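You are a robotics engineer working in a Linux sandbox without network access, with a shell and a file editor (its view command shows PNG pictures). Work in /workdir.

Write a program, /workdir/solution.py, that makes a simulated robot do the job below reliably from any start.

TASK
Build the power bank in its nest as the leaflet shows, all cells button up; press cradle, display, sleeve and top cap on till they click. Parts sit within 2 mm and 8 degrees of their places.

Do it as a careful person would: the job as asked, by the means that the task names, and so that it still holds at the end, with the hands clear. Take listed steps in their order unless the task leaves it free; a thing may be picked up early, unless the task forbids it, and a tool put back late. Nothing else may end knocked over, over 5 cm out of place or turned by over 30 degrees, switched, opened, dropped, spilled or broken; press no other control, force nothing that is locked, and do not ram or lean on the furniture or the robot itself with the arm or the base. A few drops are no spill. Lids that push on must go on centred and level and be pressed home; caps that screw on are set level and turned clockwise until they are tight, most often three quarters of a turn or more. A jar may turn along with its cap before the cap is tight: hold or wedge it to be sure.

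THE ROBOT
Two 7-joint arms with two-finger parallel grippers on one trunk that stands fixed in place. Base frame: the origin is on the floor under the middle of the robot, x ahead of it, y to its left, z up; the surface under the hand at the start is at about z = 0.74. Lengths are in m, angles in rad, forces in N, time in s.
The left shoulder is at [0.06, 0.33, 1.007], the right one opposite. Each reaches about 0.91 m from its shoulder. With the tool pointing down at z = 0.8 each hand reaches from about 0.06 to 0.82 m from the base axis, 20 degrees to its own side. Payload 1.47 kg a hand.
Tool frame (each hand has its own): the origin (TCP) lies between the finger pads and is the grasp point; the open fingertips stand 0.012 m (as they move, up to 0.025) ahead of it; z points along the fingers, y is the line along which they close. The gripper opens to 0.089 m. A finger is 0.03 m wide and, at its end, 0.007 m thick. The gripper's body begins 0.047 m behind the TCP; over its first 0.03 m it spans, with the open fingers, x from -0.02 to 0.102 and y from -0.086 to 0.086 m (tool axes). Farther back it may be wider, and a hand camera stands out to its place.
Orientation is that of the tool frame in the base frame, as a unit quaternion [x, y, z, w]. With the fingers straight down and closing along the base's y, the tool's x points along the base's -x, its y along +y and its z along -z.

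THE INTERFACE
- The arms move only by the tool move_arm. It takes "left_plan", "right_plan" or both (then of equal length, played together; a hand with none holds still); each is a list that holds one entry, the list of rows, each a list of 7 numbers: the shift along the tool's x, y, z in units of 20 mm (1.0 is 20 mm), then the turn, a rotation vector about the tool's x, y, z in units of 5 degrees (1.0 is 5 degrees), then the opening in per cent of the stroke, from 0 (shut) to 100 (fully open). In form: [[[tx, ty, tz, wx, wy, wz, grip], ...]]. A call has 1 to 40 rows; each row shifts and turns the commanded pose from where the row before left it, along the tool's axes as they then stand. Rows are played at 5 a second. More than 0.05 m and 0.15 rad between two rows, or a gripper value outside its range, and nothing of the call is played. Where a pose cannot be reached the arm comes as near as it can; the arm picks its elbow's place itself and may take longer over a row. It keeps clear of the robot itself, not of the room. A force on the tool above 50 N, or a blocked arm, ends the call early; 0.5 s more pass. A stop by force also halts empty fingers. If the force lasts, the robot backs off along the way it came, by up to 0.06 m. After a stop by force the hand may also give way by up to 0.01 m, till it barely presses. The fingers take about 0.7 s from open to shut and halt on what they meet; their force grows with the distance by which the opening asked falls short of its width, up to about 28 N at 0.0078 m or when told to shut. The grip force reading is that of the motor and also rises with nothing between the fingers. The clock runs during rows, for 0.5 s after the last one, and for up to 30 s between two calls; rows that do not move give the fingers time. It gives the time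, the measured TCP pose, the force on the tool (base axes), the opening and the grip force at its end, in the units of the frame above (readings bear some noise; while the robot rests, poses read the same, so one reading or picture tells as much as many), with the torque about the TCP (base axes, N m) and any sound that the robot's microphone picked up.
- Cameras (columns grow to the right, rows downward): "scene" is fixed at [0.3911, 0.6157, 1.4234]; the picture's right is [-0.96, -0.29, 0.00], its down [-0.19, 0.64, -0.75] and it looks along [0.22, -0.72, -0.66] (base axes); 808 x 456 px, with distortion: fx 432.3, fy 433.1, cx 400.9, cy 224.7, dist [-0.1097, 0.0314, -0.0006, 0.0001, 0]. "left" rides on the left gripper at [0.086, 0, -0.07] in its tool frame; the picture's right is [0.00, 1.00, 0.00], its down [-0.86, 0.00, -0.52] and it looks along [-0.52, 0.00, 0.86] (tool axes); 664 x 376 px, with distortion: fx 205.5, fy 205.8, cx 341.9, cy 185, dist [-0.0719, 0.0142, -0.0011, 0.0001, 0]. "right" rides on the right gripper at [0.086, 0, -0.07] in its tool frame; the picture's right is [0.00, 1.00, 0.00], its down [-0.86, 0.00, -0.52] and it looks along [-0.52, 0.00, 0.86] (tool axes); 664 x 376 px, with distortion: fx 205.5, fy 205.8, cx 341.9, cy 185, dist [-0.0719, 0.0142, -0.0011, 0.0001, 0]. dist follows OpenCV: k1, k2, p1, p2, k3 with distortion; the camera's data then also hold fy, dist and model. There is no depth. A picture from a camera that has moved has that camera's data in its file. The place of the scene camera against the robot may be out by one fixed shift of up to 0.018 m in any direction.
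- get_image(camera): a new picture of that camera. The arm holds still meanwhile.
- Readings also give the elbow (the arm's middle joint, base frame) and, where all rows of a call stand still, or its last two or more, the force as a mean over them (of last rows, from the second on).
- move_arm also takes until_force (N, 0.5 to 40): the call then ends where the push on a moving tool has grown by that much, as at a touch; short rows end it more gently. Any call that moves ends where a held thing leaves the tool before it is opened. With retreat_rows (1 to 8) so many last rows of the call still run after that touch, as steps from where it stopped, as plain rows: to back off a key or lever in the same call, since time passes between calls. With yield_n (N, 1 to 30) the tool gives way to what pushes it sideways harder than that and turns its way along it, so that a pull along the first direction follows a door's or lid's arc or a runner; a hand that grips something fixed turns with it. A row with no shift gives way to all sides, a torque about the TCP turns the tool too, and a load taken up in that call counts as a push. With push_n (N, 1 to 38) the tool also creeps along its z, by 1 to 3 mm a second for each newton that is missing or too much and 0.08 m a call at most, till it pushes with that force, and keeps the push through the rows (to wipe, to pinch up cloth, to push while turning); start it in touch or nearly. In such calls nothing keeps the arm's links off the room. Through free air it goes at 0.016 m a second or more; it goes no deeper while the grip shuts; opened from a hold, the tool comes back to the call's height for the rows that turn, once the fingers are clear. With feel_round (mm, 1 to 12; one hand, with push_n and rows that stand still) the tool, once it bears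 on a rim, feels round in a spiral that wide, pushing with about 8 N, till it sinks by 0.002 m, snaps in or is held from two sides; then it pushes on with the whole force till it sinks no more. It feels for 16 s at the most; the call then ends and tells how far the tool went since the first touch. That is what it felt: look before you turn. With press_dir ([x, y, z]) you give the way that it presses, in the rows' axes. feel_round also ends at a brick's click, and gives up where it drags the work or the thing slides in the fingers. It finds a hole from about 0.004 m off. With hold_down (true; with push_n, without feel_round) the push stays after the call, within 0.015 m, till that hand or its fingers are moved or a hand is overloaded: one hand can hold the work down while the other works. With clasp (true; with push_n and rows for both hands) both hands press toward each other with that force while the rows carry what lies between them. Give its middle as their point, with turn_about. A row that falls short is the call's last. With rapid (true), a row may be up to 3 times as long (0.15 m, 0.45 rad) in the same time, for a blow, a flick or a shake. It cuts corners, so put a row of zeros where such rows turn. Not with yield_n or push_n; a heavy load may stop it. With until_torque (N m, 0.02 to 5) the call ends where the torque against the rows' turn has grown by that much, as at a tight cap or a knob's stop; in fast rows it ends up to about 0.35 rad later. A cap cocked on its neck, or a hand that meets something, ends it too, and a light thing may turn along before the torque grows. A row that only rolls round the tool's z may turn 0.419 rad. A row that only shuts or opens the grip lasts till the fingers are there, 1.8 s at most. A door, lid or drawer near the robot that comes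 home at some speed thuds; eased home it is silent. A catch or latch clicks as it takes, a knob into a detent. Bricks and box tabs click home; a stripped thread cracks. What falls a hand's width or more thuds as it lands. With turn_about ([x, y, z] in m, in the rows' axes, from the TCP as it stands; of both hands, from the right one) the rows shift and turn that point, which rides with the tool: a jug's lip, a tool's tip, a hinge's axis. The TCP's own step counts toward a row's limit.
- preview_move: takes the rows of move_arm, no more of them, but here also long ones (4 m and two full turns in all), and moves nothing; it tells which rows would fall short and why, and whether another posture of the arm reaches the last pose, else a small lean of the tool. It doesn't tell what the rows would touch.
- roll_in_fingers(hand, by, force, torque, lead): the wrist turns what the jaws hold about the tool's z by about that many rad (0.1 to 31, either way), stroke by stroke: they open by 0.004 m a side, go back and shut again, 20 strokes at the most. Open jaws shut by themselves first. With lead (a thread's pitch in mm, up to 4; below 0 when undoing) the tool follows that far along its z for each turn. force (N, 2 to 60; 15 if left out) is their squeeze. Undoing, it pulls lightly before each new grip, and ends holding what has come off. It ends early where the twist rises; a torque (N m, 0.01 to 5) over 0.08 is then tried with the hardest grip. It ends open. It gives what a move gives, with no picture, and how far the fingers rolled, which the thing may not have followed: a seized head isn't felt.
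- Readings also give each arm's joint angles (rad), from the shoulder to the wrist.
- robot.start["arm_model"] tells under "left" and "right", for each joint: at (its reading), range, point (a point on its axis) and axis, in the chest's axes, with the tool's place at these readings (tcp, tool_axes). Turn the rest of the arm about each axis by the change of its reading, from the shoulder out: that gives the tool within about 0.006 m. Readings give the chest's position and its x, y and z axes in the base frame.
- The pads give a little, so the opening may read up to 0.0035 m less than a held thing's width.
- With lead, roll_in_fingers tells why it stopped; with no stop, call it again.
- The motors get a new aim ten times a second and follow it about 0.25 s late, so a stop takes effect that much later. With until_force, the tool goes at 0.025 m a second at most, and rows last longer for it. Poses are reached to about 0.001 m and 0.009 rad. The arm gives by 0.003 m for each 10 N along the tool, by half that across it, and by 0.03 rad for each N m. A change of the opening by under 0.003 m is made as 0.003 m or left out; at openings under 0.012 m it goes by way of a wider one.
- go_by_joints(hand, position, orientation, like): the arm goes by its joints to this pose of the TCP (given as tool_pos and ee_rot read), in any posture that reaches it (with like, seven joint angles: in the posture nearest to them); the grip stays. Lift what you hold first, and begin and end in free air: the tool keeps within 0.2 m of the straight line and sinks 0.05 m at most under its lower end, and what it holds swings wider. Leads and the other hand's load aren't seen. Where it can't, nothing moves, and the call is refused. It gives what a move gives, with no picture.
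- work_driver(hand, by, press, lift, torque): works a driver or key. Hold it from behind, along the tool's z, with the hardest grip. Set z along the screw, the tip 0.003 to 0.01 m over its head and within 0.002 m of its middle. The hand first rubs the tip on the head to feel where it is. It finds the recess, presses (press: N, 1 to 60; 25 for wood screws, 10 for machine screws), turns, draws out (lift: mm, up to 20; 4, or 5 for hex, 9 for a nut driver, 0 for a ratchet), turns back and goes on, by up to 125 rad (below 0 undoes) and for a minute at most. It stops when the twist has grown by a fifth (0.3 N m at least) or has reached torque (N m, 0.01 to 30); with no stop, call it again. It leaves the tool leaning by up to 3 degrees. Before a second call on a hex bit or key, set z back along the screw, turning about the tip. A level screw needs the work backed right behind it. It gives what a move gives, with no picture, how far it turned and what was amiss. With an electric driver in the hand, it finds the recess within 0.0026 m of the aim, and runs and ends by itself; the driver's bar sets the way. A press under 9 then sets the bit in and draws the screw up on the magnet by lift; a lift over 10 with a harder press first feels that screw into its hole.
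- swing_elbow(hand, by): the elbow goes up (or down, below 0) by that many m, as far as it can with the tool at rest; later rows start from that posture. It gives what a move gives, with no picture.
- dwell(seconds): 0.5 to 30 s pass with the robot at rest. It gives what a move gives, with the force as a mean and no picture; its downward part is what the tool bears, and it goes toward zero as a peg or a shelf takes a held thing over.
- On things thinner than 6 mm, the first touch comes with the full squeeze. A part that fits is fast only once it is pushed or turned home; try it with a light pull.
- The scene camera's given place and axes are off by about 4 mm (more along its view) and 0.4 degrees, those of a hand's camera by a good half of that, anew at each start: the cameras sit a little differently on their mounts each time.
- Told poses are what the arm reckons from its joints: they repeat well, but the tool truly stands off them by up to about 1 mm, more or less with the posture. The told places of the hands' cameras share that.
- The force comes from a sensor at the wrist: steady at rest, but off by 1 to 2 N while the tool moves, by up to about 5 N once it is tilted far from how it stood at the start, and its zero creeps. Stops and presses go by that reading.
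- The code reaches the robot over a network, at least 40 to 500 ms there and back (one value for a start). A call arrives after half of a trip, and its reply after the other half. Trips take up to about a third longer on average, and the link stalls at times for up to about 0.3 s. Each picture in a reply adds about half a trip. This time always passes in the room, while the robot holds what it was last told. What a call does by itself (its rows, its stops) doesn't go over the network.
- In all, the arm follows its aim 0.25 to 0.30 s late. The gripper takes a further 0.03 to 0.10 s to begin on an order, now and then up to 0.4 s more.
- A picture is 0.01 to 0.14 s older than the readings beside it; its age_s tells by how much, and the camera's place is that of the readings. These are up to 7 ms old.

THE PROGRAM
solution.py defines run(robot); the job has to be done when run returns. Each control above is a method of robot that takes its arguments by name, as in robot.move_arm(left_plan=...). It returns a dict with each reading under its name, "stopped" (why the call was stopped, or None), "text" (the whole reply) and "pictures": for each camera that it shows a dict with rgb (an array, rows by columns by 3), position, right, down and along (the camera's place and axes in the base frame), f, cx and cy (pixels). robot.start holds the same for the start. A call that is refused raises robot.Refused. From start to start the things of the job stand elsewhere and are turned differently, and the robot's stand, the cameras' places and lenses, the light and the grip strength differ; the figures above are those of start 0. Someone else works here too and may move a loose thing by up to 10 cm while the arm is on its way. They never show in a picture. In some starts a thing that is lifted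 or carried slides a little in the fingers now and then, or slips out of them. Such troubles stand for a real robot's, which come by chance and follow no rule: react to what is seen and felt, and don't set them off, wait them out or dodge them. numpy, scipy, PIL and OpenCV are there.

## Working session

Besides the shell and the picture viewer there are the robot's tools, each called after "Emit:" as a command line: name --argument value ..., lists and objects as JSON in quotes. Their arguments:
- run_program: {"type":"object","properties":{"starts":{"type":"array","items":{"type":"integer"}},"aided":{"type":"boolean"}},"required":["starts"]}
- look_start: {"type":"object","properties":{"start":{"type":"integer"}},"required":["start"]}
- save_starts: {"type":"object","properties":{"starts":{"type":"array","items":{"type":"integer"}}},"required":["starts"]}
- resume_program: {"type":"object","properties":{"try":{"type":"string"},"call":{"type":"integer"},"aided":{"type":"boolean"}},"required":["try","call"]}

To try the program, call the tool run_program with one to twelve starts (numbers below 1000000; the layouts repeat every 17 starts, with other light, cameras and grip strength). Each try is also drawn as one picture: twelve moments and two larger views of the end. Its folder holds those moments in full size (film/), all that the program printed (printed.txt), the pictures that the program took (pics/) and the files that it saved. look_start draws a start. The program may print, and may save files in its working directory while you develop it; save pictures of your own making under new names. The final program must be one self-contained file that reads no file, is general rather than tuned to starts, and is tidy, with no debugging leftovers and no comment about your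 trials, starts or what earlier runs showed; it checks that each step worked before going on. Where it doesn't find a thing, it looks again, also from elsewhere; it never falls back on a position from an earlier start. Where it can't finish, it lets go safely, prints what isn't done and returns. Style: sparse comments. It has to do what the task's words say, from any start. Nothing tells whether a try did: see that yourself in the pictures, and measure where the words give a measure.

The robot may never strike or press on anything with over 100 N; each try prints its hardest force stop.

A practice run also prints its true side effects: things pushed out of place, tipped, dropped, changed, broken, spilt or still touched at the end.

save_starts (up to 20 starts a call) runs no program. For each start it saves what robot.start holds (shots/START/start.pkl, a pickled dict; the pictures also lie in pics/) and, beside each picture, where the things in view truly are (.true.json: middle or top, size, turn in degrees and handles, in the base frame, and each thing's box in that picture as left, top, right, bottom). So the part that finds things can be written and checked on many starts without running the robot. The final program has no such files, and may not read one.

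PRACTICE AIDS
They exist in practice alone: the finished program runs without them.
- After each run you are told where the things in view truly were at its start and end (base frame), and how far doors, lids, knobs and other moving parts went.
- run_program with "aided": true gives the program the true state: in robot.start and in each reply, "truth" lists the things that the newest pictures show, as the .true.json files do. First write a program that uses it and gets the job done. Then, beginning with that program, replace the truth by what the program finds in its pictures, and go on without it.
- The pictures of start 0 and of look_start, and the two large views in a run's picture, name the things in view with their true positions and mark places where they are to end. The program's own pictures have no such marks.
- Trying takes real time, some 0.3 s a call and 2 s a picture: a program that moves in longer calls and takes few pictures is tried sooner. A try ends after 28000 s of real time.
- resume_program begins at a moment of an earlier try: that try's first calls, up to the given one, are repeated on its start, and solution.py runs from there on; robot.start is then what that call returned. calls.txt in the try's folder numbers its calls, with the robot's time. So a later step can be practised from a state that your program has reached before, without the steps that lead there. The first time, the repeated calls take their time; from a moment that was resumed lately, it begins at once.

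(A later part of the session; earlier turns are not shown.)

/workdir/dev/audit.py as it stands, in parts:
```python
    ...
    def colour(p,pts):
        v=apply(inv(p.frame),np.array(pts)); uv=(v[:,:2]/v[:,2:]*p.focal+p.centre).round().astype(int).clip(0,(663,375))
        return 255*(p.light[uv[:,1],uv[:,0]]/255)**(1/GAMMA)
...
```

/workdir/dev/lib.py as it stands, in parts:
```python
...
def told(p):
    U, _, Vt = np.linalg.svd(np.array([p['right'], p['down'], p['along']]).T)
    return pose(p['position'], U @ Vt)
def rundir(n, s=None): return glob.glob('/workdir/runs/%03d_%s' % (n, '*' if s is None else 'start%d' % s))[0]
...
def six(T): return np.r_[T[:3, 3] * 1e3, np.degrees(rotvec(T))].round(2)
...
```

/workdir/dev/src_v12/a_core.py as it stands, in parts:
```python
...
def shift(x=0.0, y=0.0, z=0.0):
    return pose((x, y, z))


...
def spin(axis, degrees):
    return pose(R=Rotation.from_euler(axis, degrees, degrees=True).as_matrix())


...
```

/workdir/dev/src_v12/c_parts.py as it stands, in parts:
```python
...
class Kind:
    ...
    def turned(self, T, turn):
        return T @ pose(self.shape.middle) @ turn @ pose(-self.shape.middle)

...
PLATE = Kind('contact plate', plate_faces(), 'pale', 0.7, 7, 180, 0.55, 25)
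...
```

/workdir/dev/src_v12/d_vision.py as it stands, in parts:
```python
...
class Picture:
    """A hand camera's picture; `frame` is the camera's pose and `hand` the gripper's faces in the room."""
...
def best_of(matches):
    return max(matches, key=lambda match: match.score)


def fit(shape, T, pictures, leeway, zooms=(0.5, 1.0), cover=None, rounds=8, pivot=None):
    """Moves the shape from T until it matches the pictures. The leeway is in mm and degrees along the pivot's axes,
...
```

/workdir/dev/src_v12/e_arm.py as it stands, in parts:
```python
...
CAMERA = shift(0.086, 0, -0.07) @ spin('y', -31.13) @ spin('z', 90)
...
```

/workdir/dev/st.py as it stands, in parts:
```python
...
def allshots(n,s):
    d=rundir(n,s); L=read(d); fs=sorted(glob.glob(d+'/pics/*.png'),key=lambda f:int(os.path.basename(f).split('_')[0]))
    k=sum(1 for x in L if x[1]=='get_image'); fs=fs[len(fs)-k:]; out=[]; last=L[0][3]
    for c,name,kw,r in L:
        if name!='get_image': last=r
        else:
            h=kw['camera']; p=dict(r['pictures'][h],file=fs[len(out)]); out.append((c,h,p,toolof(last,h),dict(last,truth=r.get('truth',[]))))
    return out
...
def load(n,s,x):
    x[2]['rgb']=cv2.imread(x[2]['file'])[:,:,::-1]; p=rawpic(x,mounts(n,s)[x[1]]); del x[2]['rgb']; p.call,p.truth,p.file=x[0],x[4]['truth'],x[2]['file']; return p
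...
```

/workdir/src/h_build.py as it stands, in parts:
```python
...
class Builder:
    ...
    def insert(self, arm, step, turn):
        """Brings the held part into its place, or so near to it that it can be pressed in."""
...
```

View /tmp/a.png

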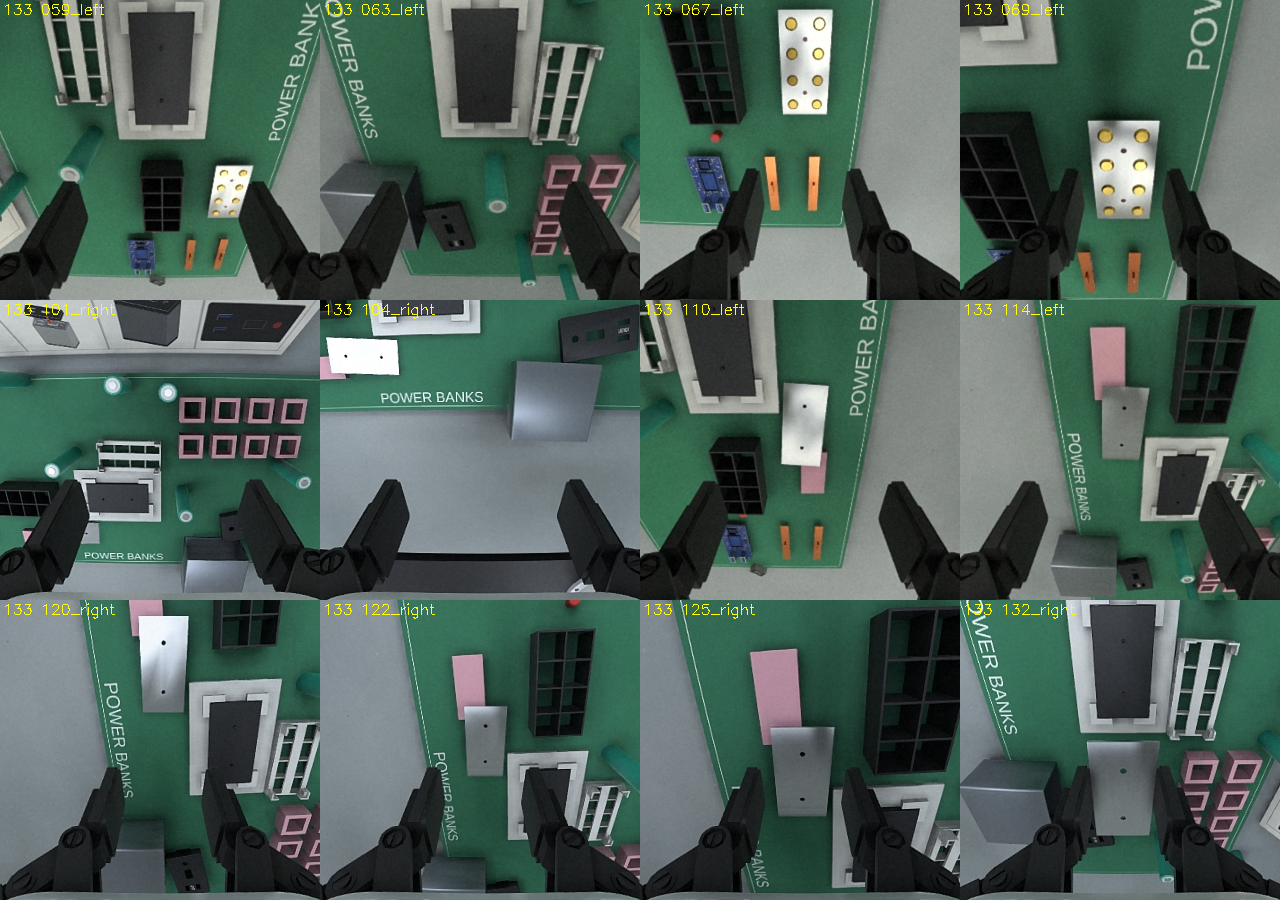

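```bash
cd /workdir; sed -n 112,206p src/f_find.py; sed -n 290,345p src/f_find.py
```

```text
class Traces:
    """Where the views have a kind's colour and differ from the first pictures: from -1 for no to 1 for yes."""

    def __init__(self, bench, kind, views):
        def without(things, others):
            return [t for t in things
                    if not any(o.kind is t.kind and norm(o.middle - t.middle) < 5 * MM for o in others)]

        self.bench, self.kind, self.maps = bench, kind, {}
        gone, come = quads_of(without(bench.at_first, bench.things)), quads_of(without(bench.things, bench.at_first))
        mat = np.array([flat(*(bench.mat + [[0.005], [-0.005]]).T.flat, bench.table + MAT, '')[0][0]])
        for view, earlier in itertools.product(views, bench.first_pictures):
            step = inv(earlier.frame) @ view.picture.frame
            if norm(offsets(step)) < 8:
                now, inside = view.picture.sample(RAYS, view.colours)
                then, tone = earlier.sample(apply(step, RAYS), balanced(earlier))[0], tones(now)
                ratio = np.log((now.clip(0) + 0.03) / (then.clip(0) + 0.03))
                shadow = blur(ratio.mean(2, keepdims=True).clip(-1, 0), 3)
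                change = np.linalg.norm(np.where(view.near[..., None], 2 * (ratio - shadow), ratio) @ VIVID, axis=2)
                bared = 0.4 + 0.6 * (view.draw(mat) > 0) * (view.near == 0)
                unknown = grow(view.draw(gone) > 0, 3) | (earlier is view.picture)
                change = np.where(view.draw(come), 0.45, np.where(unknown, bared, ramp(change, 0.3, 0.7)))
                colour = (tone[kind.tone] + tone['grey'] * (kind.tone in ('pale', 'dark'))
                          + tone['dim'] * (kind is SLEEVE))
                self.maps[view] = (inside * (2 * change * np.minimum(colour, 1) - 1)).astype(np.float32)
        face = np.array([(1, a, b) for a in (-0.75, -0.25, 0.25, 0.75) for b in (-0.75, -0.25, 0.25, 0.75)])
        box = np.concatenate([np.roll(side * face, axis, 1) for axis in range(3) for side in (-1, 1)])
        self.box, self.patches = box * kind.size / 2, np.trunc(box) * kind.size.prod() / kind.size / 32

    def cover(self, middles, turns):
        """How much of the outlines of the kind's box at these poses lies on traces, and how much beside them."""
        points = (middles[:, None] + self.box @ turns.transpose(0, 2, 1)).astype(np.float32)
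        yes = no = np.full(len(middles), 1e-9)
        for view in sorted(self.maps, key=lambda view: norm(view.picture.frame[:3, 3] - middles[0]))[:4]:
            spots, weight = view.locate(apply(inv(view.picture.frame), points))
            weight = weight ** 0.25
            area = np.abs(unit(middles[0] - view.picture.frame[:3, 3]) @ turns @ self.patches.T)
            seen = area * weight * cv2.remap(self.maps[view], spots, None, cv2.INTER_LINEAR)
            yes, no = yes + seen.clip(0).sum(1), no - seen.clip(None, 0).sum(1)
        return yes, no

    def seeds(self):
        size, slices = self.kind.size, []
        heights = self.bench.ground(AREA[::2, ::2]) + size.min() / 2 + np.reshape((0, 0.02, 0.05, 0.085), (4, 1, 1))
        for z in heights:
            trace, total = 0, 0.3
            for view, image in self.maps.items():
                spots, weight = view.locate(apply(inv(view.picture.frame), np.dstack([AREA[::2, ::2], z])))
                seen = cv2.remap(image, spots, None, cv2.INTER_LINEAR)
                trace, total = trace + weight ** 0.25 * seen.clip(0), total + weight ** 0.25 * np.abs(seen)
            share = (trace / total) ** 2
            slices.append(blur(share, np.median(size) / 6 / GRID) - 0.9 * blur(share, size.max() / 3 / GRID))
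        for spot in peaks(np.max(slices, 0).clip(0) ** 0.5, 5, 0.3 * size.max() + 0.004):
            yield np.r_[AREA[::2, ::2][spot], heights[(np.argmax(slices, 0)[spot], *spot)]]

    def guesses(self):
        """Breeds poses that cover the traces, one brood for each side that may be up."""
        random, size = np.random.default_rng(0), self.kind.size
        known = dots_of(self.bench.things + self.bench.stands)
        for seed in self.seeds() if self.maps else ():
            floor, broods = self.bench.ground(seed[:2], margin=-0.03), []
            under = np.linalg.norm(known[:, :2] - seed[:2], axis=1) < size.max() / 2
            perch = known[under, 2].max(initial=floor + 2 * MM)
            for rest in (UPRIGHT, ON_SIDE, ON_END)[:3 if self.kind.period else 2]:
                turns = Rotation.from_rotvec(np.outer(random.uniform(0, 7, 1200), UP)).as_matrix() @ rest[0][:3, :3]
                middles = seed + random.normal(0, size.max() / 6, (1200, 3)) * (1, 1, 0.5)
                for spread in (1, 1, 1, 0.7, 0.7, 0.5, 0.5, 0.3, 0):
                    depth = np.abs(turns[:, 2]) @ size / 2
                    middles[:, 2] = np.clip(middles[:, 2] - depth, floor - 2 * MM, perch) + depth
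                    yes, no = self.cover(middles, turns)
                    worth = yes * (1 - 0.1 * np.arccos(np.abs(turns[:, 2]).max(1) - 1e-9)) - 0.6 * no
                    best = np.repeat(np.argsort(-worth)[:50], 12)
                    noise = random.normal(0, spread, (600, 6)) * (np.arange(600) % 12 > 0)[:, None]
                    middles = middles[best] + noise[:, :3] * size.max() / 25
                    turns = Rotation.from_rotvec(0.13 * noise[:, 3:]).as_matrix() @ turns[best]
                broods.append((worth.max(), pose(middles[0], turns[0])))
            yield [T @ flip @ pose(-self.kind.shape.middle) for worth, T in broods for flip in UPRIGHT + HALF_TURNS
                   if all(worth >= other - 0.4 * abs(other) for other, _ in broods)]

    def share(self, T):
        yes, no = self.cover(apply(T, [self.kind.shape.middle]), T[None, :3, :3])
        return yes[0] / (yes[0] + no[0])


def slice_through(views, z):
    """Tones and edge directions on a surface of height z, averaged over the views."""
    sums, total = {}, 0.003
    for view in views:
        seen, weight = view.at(np.dstack([AREA, np.broadcast_to(z, AREA.shape[:2])]))
        weight = cv2.erode(weight, np.ones((3, 3)))
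        slopes = [cv2.Sobel(seen[name], -1, 1, 0) + 1j * cv2.Sobel(seen[name], -1, 0, 1) for name in ('glow', 'green')]
        edge = sum(s * s for s in slopes) / (sum(np.abs(s) ** 2 for s in slopes) + 0.1)
        for name, value in dict(seen, cos=edge.real, sin=edge.imag).items():
            sums[name] = sums.get(name, 0) + value * weight
        near = not self.stands or any(norm((stand.middle - middle)[:2]) < 0.03 for stand in self.stands)
        return raised(level, STAND * (kind in STANDS and near and gap > STAND / 2) - gap)

    def settled(self, kind, T):
        level = self.grounded(kind, T)
        change = offsets(inv(T) @ level)
        return level if norm(change[:3]) < 3.7 and norm(change[3:]) < 2.5 else T

    def lies_flat(self, kind, T):
        even = np.ptp(self.ground(apply(T, kind.shape.corners)[:, :2], 2 * MM)) == 0
        return even and norm(offsets(inv(T) @ self.grounded(kind, T))) < 0.8

    def unrest(self, kind, T):
        """How unlikely it is that a thing lies like this: sunk into something, or with nothing to bear it."""
        points, middle = apply(T, dots(kind)), apply(T, kind.shape.middle)
        gaps = points[:, 2] - self.ground(points[:, :2], 3 * MM)
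        others = dots_of(self.around(middle))
        touching = cKDTree(others).query(points, distance_upper_bound=4.5 * MM)[0] < 1
        core = (kind.size / 2 - 2.6 * MM) * (1 if kind.period else (0.75, 0.75, 1)) * (kind in (CELL, DISPLAY, BUTTON))
        pierced = (np.abs(apply(inv(T), others) - kind.shape.middle) < core).all(1).any()
        feet = (points - middle)[(gaps < 3 * MM) | touching, :2]
        overhang = -(feet @ np.transpose(circle(0, 0, 1))).max(0, initial=-1).min()
        return ramp(-gaps.min(), 2 * MM, 6 * MM) + ramp(overhang, 0, 6 * MM) + 2 * pierced

    def novelty(self, thing, pictures):
        """The share of the edges round a thing that it explains and the other things do not."""
        others = [other for other in self.around(thing.middle) if other is not thing]
        shapes, left = (merged(others + [thing], thing.T), merged(others, thing.T)), np.ones(2)
        for picture in pictures:
            window = Window(picture, thing.kind.shape, thing.T)
            window.valid &= grow(window.draw(quads_of([thing]), 1)[1] > window.draw(quads_of(others), 1)[1], 4)
            both, bare = (window.compare(shape, thing.T) or dict(left=0, whole=0) for shape in shapes)
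            left += both['left'], bare['left'] + both['whole'] - bare['whole']
        return 1 - left[0] / left[1]

    def ceiling(self, carried):
        """The height above which the way is free."""
        tops = [thing.top[2] for thing in self.things if thing is not carried and not thing.lost]
        return max(tops + [self.table + MAT + CELL.size[2]]) + 0.02

    def has_room_for(self, tool):
        """Whether the hand keeps to the table's width."""
        return np.abs(gripper_corners(tool, STROKE / 2)[:, 1] - self.mat[:, 1].mean()).max() < 0.52

    def all(self, kind):
        return [thing for thing in self.things if thing.kind is kind]

    def around(self, point):
        return [other for other in self.things + self.stands if norm(other.middle - point) < 0.18] + [self.leaflet]

    def missing(self):
        return [kind for kind in KINDS if len(self.all(kind)) < kind.count]

    def outline_guesses(self, kind, rests, views):
        size = np.abs(rests[0][:3, :3]) @ kind.size
        ground = self.ground(AREA, max(size[:2]) / 2)
```

```bash
cd /workdir; sed -n 380,486p src/f_find.py; sed -n 1,127p src/c_parts.py
```

```text
        tops = slice_through(views, ground + CELL.size[2])['pale']
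        for spot in peaks(blur(tops, 1.5) - 1.5 * blur(tops, 6), 2, 0.014):
            yield 0.4, [shift(*AREA[spot], ground[spot])]

    def guesses(self, kind, views, rests):
        return self.cell_guesses(views) if kind is CELL else self.outline_guesses(kind, rests, views)

    def views(self, pictures):
        return [View(picture, self.things + self.stands + [self.leaflet]) for picture in pictures]

    def examine(self, kind, poses, views, tumbled=False):
        """The best fit from these poses in the nearest views; a thing that has tumbled is tried in other ways too."""
        pictures = nearest(views, Thing(kind, poses[0]))
        zooms, cover = (0.5, 1.0) if kind.size.max() > 0.05 else (1.0,), quads_of(self.things)

        def attempt(T, pictures, zooms, rounds, free=tumbled):
            leeway = (5, 5, 5, 15, 15, 15) if free else (5, 5, 4, 8, 8, 8)
            if not free and self.lies_flat(kind, T):
                leeway = (5, 5, 5 if kind in STANDS and not self.stands else 0.3 if tumbled else 1, 0.5, 0.5, 8)
            match = fit(kind.shape, T, pictures, leeway, zooms, cover, rounds)
            match.T, match.score = kind.unrolled(match.T), match.score * min(1, match.contrast / kind.contrast)
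            if tumbled and rounds > 4:
                match.score = min(match.score, (match.score + 2 * self.novelty(Thing(kind, match.T), pictures)) / 2.5)
                match.score -= 0.02 * free + 0.15 * self.unrest(kind, match.T)
            return match

        def sift(poses):
            if len(poses) > 4:
                rough = sorted((attempt(T, pictures[:2], zooms[:1], 4) for T in poses), key=lambda match: -match.score)
                poses = [match.T for match in rough[:3]]
            return [attempt(T, pictures, zooms, 8) for T in poses]

        best, random = Match(kind.shape, poses[0], []), np.random.default_rng(len(views))
        if not tumbled:
            return best_of(sift(poses))
        while True:
            matches = sift(poses)
            matches.append(attempt(self.grounded(kind, best_of(matches).T), pictures, zooms, 8, free=False))
            before, best = best, best_of([best, *matches])
            if best.score < before.score + 0.02:
                return best
            scatter = np.repeat([kind.size.max() / 40, 0.2], 3)
            turns = [twist(random.normal(0, scatter)) for _ in range(8)] + HALF_TURNS + ON_SIDE + ON_END
            poses = [kind.turned(best.T, turn) for turn in turns]

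    def is_taken(self, thing):
        return any(norm(other.middle - thing.middle) < 0.008 for other in self.all(thing.kind))

    def follow(self, nest, pictures):
        """Moves all things along with the nest if the mat under them has slid."""
        others = [thing for thing in self.things if thing is not nest]
        match = fit(NEST.shape, nest.T, nearest(self.views(pictures), nest), (5, 5, 0, 0, 0, 2), cover=quads_of(others))
        log('  follow', round(float(match.score), 2), offsets(inv(nest.T) @ match.T), quiet=norm((match.T - nest.T)[:2, 3]) < 1.5 * MM)
        if match.score > NEST.good / 2 and norm((match.T - nest.T)[:2, 3]) > 2 * MM:
            correction = match.T @ inv(nest.T)
            for thing in self.things + self.stands:
                thing.T = correction @ thing.T

    def confirm(self, thing, views):
        """Adds a thing if it is seen where it is thought to lie."""
        kind, pictures = thing.kind, nearest(views, thing)
        match = fit(kind.shape, thing.T, pictures, (2, 2, 1, 1, 1, 3), cover=quads_of(self.things))
        seen = Thing(kind, match.T)
        log('  confirm', kind.name, round(float(match.score), 2), round(self.novelty(seen, pictures), 2), offsets(inv(thing.T) @ match.T), quiet=True)
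        if (match.score > kind.good - 0.08 and norm(seen.middle - thing.middle) < 4 * MM and not match.reversed
                and self.novelty(seen, pictures) > kind.good / 2):
            self.things.append(thing)

    def search(self, kind, pictures):
        """Adds the things of this kind that lie as they usually do."""
        while kind in self.missing():
            views, best = self.views(pictures), (0, None)
            for hint, poses in self.guesses(kind, views, kind.rests[0]):
                if 0.9 * hint < best[0]:
                    continue
                match = self.examine(kind, poses, views)
                thing = Thing(kind, self.settled(kind, match.T))
                log('  found', kind.name, round(float(hint), 2), round(float(match.score), 2), thing.middle / MM, round(tilt_of(thing.T)), quiet=True)
                if match.score > kind.good and hint * match.score > best[0] and not self.is_taken(thing):
                    best = hint * match.score, thing
                    if kind.count > 1 and match.score > 0.55:
                        break
            if not best[1]:
                return
            self.things.append(best[1])

    def likeliest(self, kind, pictures, hunches):
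        """Where a missing thing of this kind seems to be, however it lies."""
        views, best = self.views(pictures), (0.1, None)
        traces = Traces(self, kind, views)
        guesses = [*traces.guesses(), *(poses for rests in kind.rests for _, poses in self.guesses(kind, views, rests))]
        guesses = [(max(map(traces.share, poses)), poses) for poses in guesses]
        guesses += [(max(traces.share(T), 0.7), [T]) for T in hunches if self.unrest(kind, T) < 1]
        for share, poses in sorted(guesses, key=lambda guess: -guess[0]):
            weight = min(1, 0.3 + share)
            if share < 0.25 or best[0] > weight * (kind.good + 0.2):
                break
            if best[1] and best[0] > kind.good and norm(Thing(kind, poses[0]).middle - best[1].middle) < 3 * MM:
                continue
            match = self.examine(kind, poses, views, tumbled=True)
            thing = Thing(kind, match.T)
            doubt = 0.2 * sum(d.kind is kind and norm(d.middle - thing.middle) < 0.012 for d in self.decoys)
            log('  likely', kind.name, round(float(share), 2), round(float(match.score), 2), thing.middle / MM, round(tilt_of(thing.T)), len(poses), quiet=True)
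            if weight * (match.score - doubt) > best[0] and not self.is_taken(thing):
                best = weight * (match.score - doubt), thing
        return best[1]


# ---------------------------------------------------------------- the parts, in mm

PITCH = 20.4
SITES = [((i - 1.5) * PITCH, (j - 0.5) * PITCH) for i in range(4) for j in range(2)]
CORNERS = list(itertools.product((-1, 1), repeat=2))


def base_faces():
    faces = prism(oblong(0, 0, 43.8, 23.5), 3.5, 9.8, 'base')
    for x in (-PITCH, PITCH):
        faces += prism(circle(x, 0, 1.5, 8), 9.8, 12.5, 'pin', facets=1)
    return faces


def nest_faces():
    faces = prism(oblong(0, 0, 61.6, 41.7), 0, 3.5, 'nest') + base_faces()
    for i, j in CORNERS:
        faces += block(i * 44.2, i * 49.9, j * 9.8, j * 29.6, 3.5, 8.3, 'stop')
        faces += block(i * 30.3, i * 44.2, j * 23.9, j * 29.6, 3.5, 8.3, 'stop')
    return faces


def rack_faces():
    tube = grille(14.8, 14.8, [(0, 0, 10, 10)], 0, 20.1, 'rack', 'well')
    return [face for i in range(4) for j in range(2) for face in moved(tube, (i - 1.5) * 41.5, (j - 0.5) * 45.5)]


def plate_faces():
    faces = prism(oblong(0, 0, 39.5, 19.2), 0, 1.55, 'plate')
    for x, y in SITES:
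        faces += prism(circle(x, y, 4.37), 1.55, 3.5, 'pad', facets=1)
    for x in (-PITCH, PITCH):
        faces += lid(circle(x, 0, 1.7, 10), 1.57, 'eye')
    return faces


def cradle_faces():
    return grille(41.45, 21.1, [(x, y, 9.56, 9.56) for x, y in SITES], 0, 28, 'cradle', 'pocket')


def cell_faces():
    side, end = circle(0, 0, 9, 20), circle(0, 0, 8.4, 20)
    return (lid(end[::-1], 0, 'foot') + band(end, 0, side, 0.5, 'wrap') + band(side, 0.5, side, 63.7, 'wrap')
            + band(side, 63.7, end, 64.2, 'shoulder') + lid(end, 64.2, 'shoulder')
            + lid(circle(0, 0, 7.1, 20), 64.22, 'ring') + prism(circle(0, 0, 3.6, 12), 64.2, 65.3, 'pole', facets=1))


def spacer_faces():
    faces = grille(41.3, 20.9, [(x, y, 9.7, 9.7) for x, y in SITES], 0, 8, 'rib', 'bay', 'spacer')
    faces += grille(41.3, 20.9, [(0, y, 39.8, 5.7) for y in (-PITCH / 2, PITCH / 2)], 8, 10.4, 'spacer', 'spacer')
    for i, j in CORNERS:
        faces += block(i * 39.3, i * 41.3, j * 12, j * 20.9, 10.4, 19.7, 'spacer')
        faces += block(i * 32.5, i * 39.3, j * 18.75, j * 20.9, 10.4, 19.7, 'spacer')
        faces += block(i * 33.5, i * 39.3, j * 16.1, j * 18.75, 10.4, 16.7, 'ledge')
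    return faces


def bar_faces():
    return prism(oblong(0, 0, 39, 4.95), 0, 1.15, 'bar') + prism(oblong(0, 0, 6.9, 1.1), 1.15, 7.6, 'bar')


def board_faces():
    faces = prism(oblong(0, 0, 38.7, 18.35), 0, 1.6, 'border') + lid(oblong(0, 0, 38.2, 17.85), 1.62, 'board')
    for y in (-8, 8):
        faces += prism(oblong(-26, y, 7.05, 3.35), 1.6, 11.8, 'port') + lid(oblong(-26, y, 6.55, 2.85), 11.82, 'mouth')
    for x, half_x, half_y in ((6, 12.35, 7.3), (28.9, 4.87, 4.87)):
        faces += grille(half_x + 1.15, half_y + 1.15, [(0, 0, half_x, half_y)], 1.6, 4.1, 'socket', 'socket', x=x)
    return faces


def display_faces():
    faces = prism(oblong(0, 0, 12, 6.9), 0, 9.5, 'screen', 'case')
    for i, j in CORNERS:
        faces += band(circle(i * 3.5, j * 2, 2.75, 10), 9.52, circle(i * 3.5, j * 2, 1.4, 10), 9.52, 'digit')
    return faces


def button_faces():
    return prism(circle(0, 0, 4.25), 0, 10.1, 'button', facets=1)


def sleeve_faces():
    return grille(43.65, 23.2, [(0, 0, 42.15, 21.7)], 0, 82, 'rim', 'lining', 'sleeve')


def cap_faces():
    holes = [(-26.2, -7.85, 6.5, 2.8), (-26.2, 7.85, 6.5, 2.8), (6.2, 0, 9.9, 4.75), (29.2, 0, 3.6, 3.6)]
    outline, hole = oblong(0, 0, 43.55, 23.3), circle(29.2, 0, 3.6)
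    faces = grille(43.55, 23.3, holes, 11.3, 12.95, 'cap', 'window') + walls(outline, 4, 11.3, 'cap')
    faces += band(circle(29.2, 0, 5.4), 12.95, hole, 12.95, 'cap') + walls(hole[::-1], 11.3, 12.95, 'window')
    faces += grille(41.95, 21.7, [(0, 0, 40.75, 20.5)], 0, 11.3, 'lip', 'lip')
    faces += band(oblong(0, 0, 41.95, 21.7), 4, outline, 4, 'lip') + lid(oblong(-26.2, 0, 6.5, 2.2), 12.97, 'print')
    for i, hole in enumerate(holes):
        faces += lid(oblong(*hole), 11.3, f'view{i}')
    return faces


def finger_faces(opening):
    tip, y = tip_ahead(opening) / MM - 0.9, opening / 2 / MM
    layers = ((bevelled(tip - 37.7, tip - 0.3, 14.7, 1.7), 0, 1.5), (bevelled(tip - 38, tip, 16.1, 1.7), 1.5, 6.9),
              (bevelled(tip - 48, tip - 7.8, 7.8, 3), 6.9, 14))
    return [(np.roll(corners, -1, 1), shade) for side in (-1, 1) for outline, y0, y1 in layers
            for corners, shade in prism(outline, *sorted((side * (y + y0), side * (y + y1))), 'finger')]


def linkage_faces(opening):
    tip, y = tip_ahead(opening) / MM, opening / 2 / MM
    link = [(y + 4, tip - 38), (y + 1, tip - 46), (13, -76), (50, -76), (y + 42, tip - 64), (y + 17, tip - 38)]
    return block(-22, 22, -48, 48, -90, -47, 'body') + [
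        (np.roll(corners, 1, 1), shade) for side in (-1, 1)
        for corners, shade in prism([(side * a, b) for a, b in link[::side]], -15, 15.5, 'link')]


def leaflet_faces():
    return [(apply(spin('y', 28), corners), shade) for corners, shade in block(0, 2, -225, 225, 0, 300, 'page')]


UPRIGHT, FLIPPED = [np.eye(4)], [spin('x', 180)]
ON_SIDE, ON_END = [spin('x', 90), spin('x', -90)], [spin('y', 90), spin('y', -90)]
HALF_TURNS = [spin(axis, 180) for axis in 'xyz']
TUMBLES = (UPRIGHT, ON_SIDE, FLIPPED, ON_END)


class Kind:
    """A sort of thing. `tone` covers `share` of it from above, its outline is sharpest `level` mm up, `period` is
```

```bash
cd /workdir; cat dev/exp13.py; for f in runs/0[345]*/dev.txt; do grep "HUNT.*True" $f | sed -E "s|.*HUNT (.*) True.*\] ([0-9.]+)$|\1\|\2\|$(basename $(dirname $f))|"; done | awk -F'|' '{b=($2<20?"up":$2<65?"lean":$2<115?"side":$2<160?"lean2":"flip"); k=$1" "b; n[k]++; if (b!="up" && $1!="cell") w[k]=w[k]" "substr($3,2,2)":"substr($3,10)} END {for (k in n) print k, n[k], substr(w[k],1,110)}' | sort; cat dev/hdr.py | head -70
```

```text
_fly, DROPPED = Builder.fly, set()
def fly(self, arm, tool, jaws):
    thing = arm.load
    if not thing or thing.kind in DROPPED or thing.kind not in DROP: return _fly(self, arm, tool, jaws)
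    DROPPED.add(thing.kind)
    rng = np.random.default_rng(int(abs(arm.T[0, 3]) * 1e7) % 100000 + len(DROPPED))
    up, end = self.clear_of_all(arm, arm.aim), self.clear_of_all(arm, tool)
    arm.go(up)
    share = rng.uniform(0.05, 0.8) * (rng.random() < 0.65)
    way, turn = (end - up)[:3, 3] * share, rotvec(inv(up) @ end) * share
    turn *= min(1, 0.7 / (norm(turn) + 1e-9))
    n = max(6, int(norm(way) / 0.02) + 1)
    poses = [pose(way * i / n) @ up @ twist(np.r_[0, 0, 0, turn * i / n]) for i in range(n + 1)]
    wide = min(arm.width + 0.008, STROKE)
    rows = [[*(s[:3, 3] / 0.02), *(rotvec(s) / np.radians(5)), 100 * (arm.jaws if i < n - 3 else wide) / STROKE] for i, s in enumerate(inv(a) @ b for a, b in zip(poses, poses[1:]))]
    arm.read(arm.robot.move_arm(**{arm.hand + '_plan': [np.array(rows).tolist()]})); arm.aim = arm.T.copy() if arm.stopped else poses[-1]; arm.jaws = wide
    thing.T, thing.lost, arm.load = arm.T @ arm.held, True, None
    raise Trouble(f'TESTDROP {thing.kind.name} {(thing.middle / MM).round()}')
DROP = (PLATE, CRADLE, SPACER, BAR, BOARD, DISPLAY, BUTTON, SLEEVE, CAP)
Builder.fly = fly
button flip 1  31:52
button side 13  33:87 33:87 33:87 33:87 45:93 45:93 53:119 53:119 53:122 53:122 53:123 53:123 53:124
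button up 10 
cell lean 1 
cell side 11 
cell up 20 
charging board up 10 
contact bar flip 1  53:122
contact bar lean2 1  53:124
contact bar up 11 
contact plate side 1  53:119
contact plate up 23 
cradle up 16 
display flip 1  53:124
display side 4  31:67 53:119 53:120 53:121
display up 6 
sleeve side 12  31:66 33:81 42:95 46:105 53:117 53:117 53:118 53:119 53:120 53:121 53:122 53:124
sleeve up 3 
spacer flip 1  31:64
spacer up 15 
top cap flip 2  46:110 53:117
top cap up 8 


import sys, os, pickle, time, traceback
np.set_printoptions(precision=2, suppress=True, linewidth=250)
cv2.setNumThreads(1)
DEV = {}
class Rec:
    def __init__(s, robot):
        s._r = robot; s.start = robot.start; s.Refused = robot.Refused; s.n = 0; s.t = 0
        s.f = open('log.pkl', 'wb'); s._log('start', {}, robot.start)
    def _log(s, name, kw, r):
        d = {k: v for k, v in r.items() if k != 'pictures'}; s.t = r.get('t', s.t)
        d['pictures'] = {c: {k: v for k, v in p.items() if k != 'rgb'} for c, p in r.get('pictures', {}).items()}
        pickle.dump((s.n, name, kw, d), s.f); s.f.flush()
        for l in r.get('text', '').split('\n'):
            if 'heard' in l and name != 'start': log('   >>>', l)
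    def __getattr__(s, name):
        def f(**kw):
            try: r = getattr(s._r, name)(**kw)
            except s.Refused as e: log('   >>> REFUSED', name, e); raise
            s.n += 1; s._log(name, kw, r); return r
        return f
def log(*a, quiet=False):
    with open('quiet.txt' if quiet else 'dev.txt', 'a') as f: print('%4d %5.0f' % (DEV['r'].n, DEV['r'].t), *a, file=f)
    if a[0] == 'TROUBLE':
        DEV['troubles'] = DEV.get('troubles', 0) + 1
        if DEV['troubles'] >= DEV.get('max', 99): raise RuntimeError('enough')
def _save(b):
    ts = b.bench.things; d = lambda t: dict(vars(t), kind=t.kind.name)
    if not os.path.exists('first.pkl'): pickle.dump([dict(vars(p), light=np.round(255 * (p.light / 255) ** (1 / GAMMA)).astype(np.uint8)) for p in b.bench.first_pictures], open('first.pkl', 'wb'))
    pickle.dump(dict(call=DEV['r'].n, bench={k: v.T if k == 'leaflet' else [] if k == 'first_pictures' else [d(t) for t in v] if k in ('things', 'decoys', 'at_first') else [(next(q.name for q in STANDS if STANDS[q] is t.kind), t.T) for t in v] if k == 'stands' else v for k, v in vars(b.bench).items()}, stack=[ts.index(t) for t in b.stack],
        arms=[dict(bias=a.bias, mount=a.mount, aim=a.aim, jaws=a.jaws, chain=vars(a.chain)) for a in b.arms], parked=[a in b.parked for a in b.arms]), open('state%d.pkl' % DEV['r'].n, 'wb'))
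    log('== STEP', len(b.stack) - 1, STEPS[len(b.stack) - 1].kind.name, 'cpu', round(time.process_time()))
log.save = _save
log.trace = lambda: log(traceback.format_exc())
def restore(b, f):
    s = pickle.load(open(f, 'rb')); K = {k.name: k for k in (*KINDS, BASE)}
    def thing(d):
        t = Thing(K[d['kind']], d['T']); vars(t).update(dict(d, kind=t.kind)); return t
    b.bench = Bench.__new__(Bench); b.bench.failed = []; vars(b.bench).update(s['bench']); b.bench.leaflet = Thing(LEAFLET, b.bench.leaflet)
    b.bench.things, b.bench.decoys = [thing(d) for d in b.bench.things], [thing(d) for d in b.bench.decoys]
    b.bench.stands = [Thing(STANDS[K[x[0]]], x[1]) for x in b.bench.stands if isinstance(x, tuple)]
    folder = os.path.dirname(f); b.bench.first_pictures = []
    first = min((int(x[5:-4]), x) for x in os.listdir(folder) if x.startswith('state'))[1]
    b.bench.at_first = [thing(d) for d in s['bench'].get('at_first') or pickle.load(open(folder + '/' + first, 'rb'))['bench']['things']]
    for d in pickle.load(open(folder + '/first.pkl', 'rb')):
        p = Picture.__new__(Picture); vars(p).update(dict(d, light=255 * (d['light'].astype(np.float32) / 255) ** GAMMA)); b.bench.first_pictures.append(p)
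    b.stack = [b.bench.things[i] for i in s['stack']]; b.nest, = b.bench.all(NEST)
    for a, d, p in zip(b.arms, s['arms'], s['parked']):
        a.rebase(d['bias']); a.mount, a.aim, a.jaws = d['mount'], d['aim'], d['jaws']; vars(a.chain).update(d['chain'])
        if p: b.parked.add(a)
    DEV['r'].n = s['call']
_observe, _init, _run = Builder.observe, Builder.__init__, run
def observe(self, thing, pictures, *a, **k):
    m = _observe(self, thing, pictures, *a, **k); fr = sys._getframe(1)
    while fr.f_code.co_name.startswith('<'): fr = fr.f_back
    with open('obs.pkl', 'ab') as f: pickle.dump(dict(call=DEV['r'].n, kind=thing.kind.name, T0=thing.T, T=m.T, score=m.score, who=fr.f_code.co_name, mounts={a.hand: a.mount for a in self.arms}, others=[(t.kind.name, t.T) for t in self.bench.things if t is not thing]), f)
    return m
def init(self, robot):
    _init(self, robot)
    files = ['/workdir/runs/%s/state%s.pkl' % tuple(s.split(':')) for s in STATE]
    if STATE: restore(self, min(files, key=lambda f: sum(norm(a.T - d['aim']) for a, d in zip(self.arms, pickle.load(open(f, 'rb'))['arms']))))
Builder.observe, Builder.__init__ = observe, init
def run(robot):
    if 'arm_model' not in robot.start: robot.start['arm_model'] = pickle.load(open('/workdir/shots/0/start.pkl', 'rb'))['arm_model']
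    DEV['r'] = Rec.__new__(Rec); DEV['r'].__init__(robot)
    _run(DEV['r'])
    log('END cpu', round(time.process_time()))
```

```bash
cd /workdir; cat dev/obs.py | head -30; cat > /tmp/p.py <<'E'
import sys; sys.path.insert(0,'/workdir/dev')
from st import *
import multiprocessing
def warm(c): return (c[0]-c[2])/(c.max()+1)
def obs(n,s):
    f=open(rundir(n,s)+'/obs.pkl','rb'); out=[]
    while True:
        try: out.append(pickle.load(f))
        except EOFError: return out
def one(a):
    n,s=a; seen=set(); R=[]; S=allshots(n,s)
    for o in obs(n,s):
        if o['kind']!='contact plate' or o['call'] in seen: continue
        seen.add(o['call']); x=[x for x in S if x[0]<=o['call']][-1]; p=load(n,s,x)
        m=fit(PLATE.shape,o['T'],[p],(.5,)*6,zooms=(1.,),rounds=2)
        R.append((n,s,o['call'],o['who'],m.score,warm(m.colour('pad')),warm(m.colour('plate')),m.colour('pad').round(),m.colour('plate').round()))
    b=pickle.load(open(sorted(glob.glob(rundir(n,s)+'/state*.pkl'),key=os.path.getmtime)[0],'rb'))['bench']['things']
    T,=[t['T'] for t in b if t['kind']=='contact plate']
    for x in S[:8]:
        m=fit(PLATE.shape,T,[load(n,s,x)],(1,)*6,zooms=(1.,),rounds=2)
        if m.results: R.append((n,s,x[0],'survey',m.score,warm(m.colour('pad')),warm(m.colour('plate')),m.colour('pad').round(),m.colour('plate').round()))
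    return R
if __name__=='__main__':
    R=sum(multiprocessing.Pool(2).map(one,[(46,s) for s in range(105,117)]+[(53,s) for s in range(117,125)],1),[])
    R=[r for r in R if np.isfinite(r[5]-r[6])]; print(len(R), np.percentile([r[5]-r[6] for r in R],(0,1,5,25,50,75,100)))
    for r in sorted(R,key=lambda r:r[5]-r[6])[:14]: print(r[:4],np.round(r[4:7],2),*r[7:])
E
python3 /tmp/p.py; cat > /tmp/p2.py <<'E'
import sys; sys.path.insert(0,'/workdir/dev')
from st import *
def warm(c): return (c[0]-c[2])/(c.max()+1)
def cleanpic(n,s,k,opening=.05):
    f,=glob.glob(rundir(n,s)+'/pics/%03d_*.json'%k); j=json.load(open(f)); j['rgb']=cv2.imread(f[:-4]+'png')[:,:,::-1]; F=told(j)
    return Picture(j,F@inv(CAMERA),CAMERA,opening)
if __name__=='__main__':
  P={k:cleanpic(55,133,k) for k in (104,110,114,120,122,125,138,139)}
  T=best_of([fit(PLATE.shape,shift(.502+dx,y,.752)@spin('z',-90),[P[k] for k in (110,114,122,125)],(8,8,5,10,10,10)) for y in np.arange(.02,.07,.008) for dx in (-.008,0,.008)]).T
  print(six(T))
  for k,p in P.items():
    for flip in (0,1):
      T0=T if k<130 else shift(.57,-.035,.7575)@spin('z',-90)
      m=fit(PLATE.shape,PLATE.turned(T0,spin('y',180*flip)),[p],(3,3,3,3,3,3))
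      print(k,flip,round(m.score,2),round(warm(m.colour('pad'))-warm(m.colour('plate')),2),m.colour('pad').round(),m.colour('plate').round())
E
python3 /tmp/p2.py
```

```text
import sys; sys.path.insert(0,'/workdir/dev')
from lib import *
KN={k.name:k for k in (*KINDS,BASE)}
def observations(n,s=None):
    """[(record, picture)] of a logged run"""
    d=rundir(n,s); S={x[0]:x for x in shots(n,s)}; out=[]
    bias=dict(zip(('left','right'),(a['bias'] for a in pickle.load(open(glob.glob(d+'/state*.pkl')[0],'rb'))['arms'])))
    with open(d+'/obs.pkl','rb') as f:
        while True:
            try: o=pickle.load(f)
            except EOFError: break
            if o['call'] in S and o['who']!='calibrate':
                x=S[o['call']]; o['hand']=x[1]; o['shot']=(*x[:3],pose(bias[x[1]])@x[3],x[4]); out.append(o)
    return out
def pic(o): return rawpic(o['shot'],o['mounts'][o['hand']])
def cover(o): return quads_of([Thing(KN[n],T) for n,T in o['others'] if norm(T[:3,3]-o['T'][:3,3])<0.16])
302 [0.011 0.055 0.147 0.285 0.374 0.438 0.672]
(46, 111, 16, 'survey') [ 0.78  0.01 -0.  ] [256. 257. 254.] [257. 259. 258.]
(53, 119, 94, 'recognise') [ 0.71 -0.05 -0.08] [58. 67. 62.] [54. 68. 60.]
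(53, 119, 96, 'pick') [0.59 0.08 0.04] [115. 113. 105.] [118. 118. 112.]
(46, 105, 16, 'survey') [ 0.8   0.04 -0.01] [217. 220. 208.] [242. 247. 245.]
(46, 112, 16, 'survey') [ 0.85  0.06 -0.01] [239. 244. 223.] [253. 258. 256.]
(53, 123, 30, 'survey') [ 0.8   0.06 -0.03] [229. 232. 214.] [235. 243. 244.]
(46, 109, 16, 'survey') [ 0.8   0.08 -0.02] [235. 238. 216.] [248. 255. 253.]
(46, 116, 24, 'survey') [ 0.86  0.08 -0.02] [261. 265. 238.] [263. 270. 268.]
(53, 121, 16, 'survey') [ 0.82  0.05 -0.05] [218. 230. 206.] [244. 257. 258.]
(53, 119, 30, 'survey') [ 0.8   0.11 -0.  ] [231. 230. 204.] [229. 231. 229.]
(46, 114, 16, 'survey') [ 0.82  0.06 -0.05] [216. 225. 202.] [239. 252. 253.]
(46, 112, 47, 'recognise') [ 0.71  0.13 -0.01] [212. 214. 184.] [241. 245. 243.]
(46, 107, 16, 'survey') [0.79 0.17 0.03] [210. 201. 173.] [230. 224. 223.]
(53, 120, 16, 'survey') [ 0.79  0.12 -0.02] [212. 215. 185.] [231. 239. 236.]
[505.65  40.88 751.1    6.08   6.57 -92.81]
104 0 0.81 0.0 [259. 262. 262.] [260. 264. 263.]
104 1 0.8 nan [nan nan nan] [nan nan nan]
110 0 0.82 0.01 [204. 209. 203.] [200. 206. 200.]
110 1 0.81 nan [nan nan nan] [nan nan nan]
114 0 0.62 0.0 [117. 124. 116.] [119. 125. 118.]
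114 1 0.59 nan [nan nan nan] [nan nan nan]
120 0 0.79 0.0 [183. 193. 200.] [184. 194. 201.]
120 1 0.78 nan [nan nan nan] [nan nan nan]
122 0 0.62 0.0 [112. 122. 124.] [116. 127. 129.]
122 1 0.58 nan [nan nan nan] [nan nan nan]
125 0 0.62 0.0 [ 90.  98. 100.] [ 96. 104. 107.]
125 1 0.59 nan [nan nan nan] [nan nan nan]
138 0 0.58 -0.0 [133. 141. 147.] [134. 143. 148.]
138 1 0.58 nan [nan nan nan] [nan nan nan]
139 0 0.58 -0.0 [136. 145. 150.] [138. 146. 151.]
139 1 0.54 nan [nan nan nan] [nan nan nan]
```

```bash
cd /workdir; sed -e "s/contact plate/charging board/g; s/PLATE/BOARD/g; s/'pad'/'port'/g; s/'plate'/'board'/g" /tmp/p.py > /tmp/p3.py; python3 /tmp/p3.py; sed -n 118,165p src/d_vision.py; grep -n "class Shape" -A16 src/b_mesh.py; grep -n "^def prism" -A6 src/b_mesh.py; grep -n "^def lid" -A8 src/b_mesh.py;  grep -n "^def walls" -A10 src/b_mesh.py
```

```text
8 [0.32  0.323 0.337 0.394 0.427 0.454 0.903]
(53, 120, 556, 'inspect') [ 0.36 -0.05 -0.37] [118. 123. 124.] [55. 67. 89.]
(53, 120, 542, 'pick') [ 0.33 -0.09 -0.46] [88. 95. 97.] [44. 58. 82.]
(53, 117, 925, 'pick') [ 0.23  0.   -0.4 ] [ 0. 22.  0.] [40. 52. 68.]
(46, 107, 550, 'check_load') [ 0.35  0.02 -0.4 ] [108. 114. 105.] [39. 46. 66.]
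(53, 122, 941, 'check_load') [ 0.42  0.02 -0.41] [143. 149. 140.] [36. 42. 62.]
(53, 122, 939, 'check_load') [ 0.38  0.04 -0.41] [139. 141. 133.] [36. 43. 62.]
(53, 122, 932, 'pick') [ 0.4   0.06 -0.4 ] [149. 148. 140.] [46. 57. 78.]
(53, 117, 938, 'inspect') [ 0.26  0.6  -0.3 ] [32. 52.  0.] [51. 56. 73.]
        """Change of the rendered colours with each of the six motions of the shape at M."""
        size = self.width * self.height
        change = np.zeros((6, 3, size), np.float32)
        for axis, (dy, dx) in enumerate(((0, 1), (1, 0))):
            y, x = np.nonzero(shade[:shade.shape[0] - dy, :shade.shape[1] - dx] != shade[dy:, dx:])
            keep = np.maximum(shade[y, x], shade[y + dy, x + dx]) < len(paint)
            y, x = y[keep], x[keep]
            row, column = y // FINE, x // FINE
            jump = (paint[shade[y, x], row, column] - paint[shade[y + dy, x + dx], row, column]) / FINE
            close = np.maximum(near[y, x], near[y + dy, x + dx])
            ray = np.c_[(x / FINE - self.cx) / self.focal, (y / FINE - self.cy) / self.focal, np.ones(len(x))]
            pull = (np.eye(3)[axis] - np.outer(ray[:, axis], UP)) * (self.focal * close)[:, None] @ M[:3, :3]
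            flow = np.c_[pull, np.cross(apply(inv(M), ray / close[:, None]), pull)]
            for i, c in itertools.product(range(6), range(3)):
                change[i, c] += np.bincount(row * self.width + column, flow[:, i] * jump[:, c], size)
        return np.ascontiguousarray(change.reshape(18, self.height, self.width).transpose(1, 2, 0))

    def compare(self, shape, T, sheen=True):
        """Paints the shape at T in the colours that suit best; tells how well that fits and how to move it."""
        n = len(shape.shades)
        shade, near, clear = self.render(shape, T)
        share = self.coverage(shade, n + 1)
        body = share[..., n] < 0.5
        used = clear & grow(body, 5)
        area = share[clear][:, :n].sum(0)
        if (body & clear).sum() < 10:
            return None
        image = self.image @ VIVID
        present = np.flatnonzero(share[..., :n].any((0, 1)))
        soft = blur(np.ascontiguousarray(share[..., np.r_[present, n]]), 0.6)
        paint = np.zeros((n + 1, self.height, self.width, 3), np.float32)
        around = (clear & ~grow(body, 2)).astype(np.float32)[..., None] + 1e-4
        paint[n] = blur(image * around, 2.0) / blur(around, 2.0)
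        goal = image - soft[..., -1:] * paint[n]
        for k in np.flatnonzero(area[present] > 150) if sheen else ():
            inside = clear & ~grow(share[..., present[k]] < 0.99, 1)
            if inside.sum() > 60:
                gate = inside.astype(np.float32)[..., None]
                paint[present[k]] = blur((image - image[inside].mean(0)) * gate, 4.0) / (blur(gate, 4.0) + 0.02)
                goal -= soft[..., k:k + 1] * paint[present[k]]
        gate = used.astype(np.float32)[..., None]
        balance = 0.85 * blur(gate, 0.6) / (blur(gate, 2.5) + 1e-4)
        gain = ((blur(self.image.mean(2), 1.5)[used, None].clip(0) + 1.5) / 255) ** (1 / GAMMA - 1) / GAMMA

        def edges(layers):
            layers = layers * gate
            return (blur(layers, 0.6) - balance * blur(layers, 2.5))[used] * gain

77:class Shape:
78-    def __init__(self, faces):
79-        self.faces = faces
80-        self.shades = sorted({shade for _, shade in faces})
81-        self.quads = np.array([corners for corners, _ in faces], float) * MM
82-        self.group = np.array([self.shades.index(shade) for _, shade in faces])
83-        self.low, self.high = self.quads.min((0, 1)), self.quads.max((0, 1))
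84-        self.middle = (self.low + self.high) / 2
85-        self.corners = np.array(list(itertools.product(*zip(self.low, self.high))))
43:def prism(outline, z0, z1, shade, side=None, facets=4):
44-    return (lid(outline, z1, shade) + walls(outline, z0, z1, side or shade, facets)
45-            + lid(outline[::-1], z0, (side or shade) + ':under'))
46-
47-
48-def block(x0, x1, y0, y1, z0, z1, shade, side=None):
49-    return prism(oblong((x0 + x1) / 2, (y0 + y1) / 2, abs(x1 - x0) / 2, abs(y1 - y0) / 2), z0, z1, shade, side)
19:def lid(outline, z, shade):
20-    n = len(outline)
21-    return [([(*outline[k], z) for k in (i, i + 1, n - 2 - i, n - 1 - i)], shade) for i in range(n // 2 - 1)]
22-
23-
24-def band(outer, z0, inner, z1, shade):
25-    return [([(*outer[i - 1], z0), (*outer[i], z0), (*inner[i], z1), (*inner[i - 1], z1)], shade)
26-            for i in range(len(outer))]
27-
11:def walls(outline, z0, z1, shade, facets=4):
12-    faces = []
13-    for a, b in zip(outline, outline[1:] + outline[:1]):
14-        facing = int(np.round(np.arctan2(b[1] - a[1], b[0] - a[0]) / (2 * np.pi) * facets + 1e-3)) % facets
15-        faces.append(([(*a, z0), (*b, z0), (*b, z1), (*a, z1)], f'{shade}:{facing}'))
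16-    return faces
17-
18-
19-def lid(outline, z, shade):
20-    n = len(outline)
21-    return [([(*outline[k], z) for k in (i, i + 1, n - 2 - i, n - 1 - i)], shade) for i in range(n // 2 - 1)]
```

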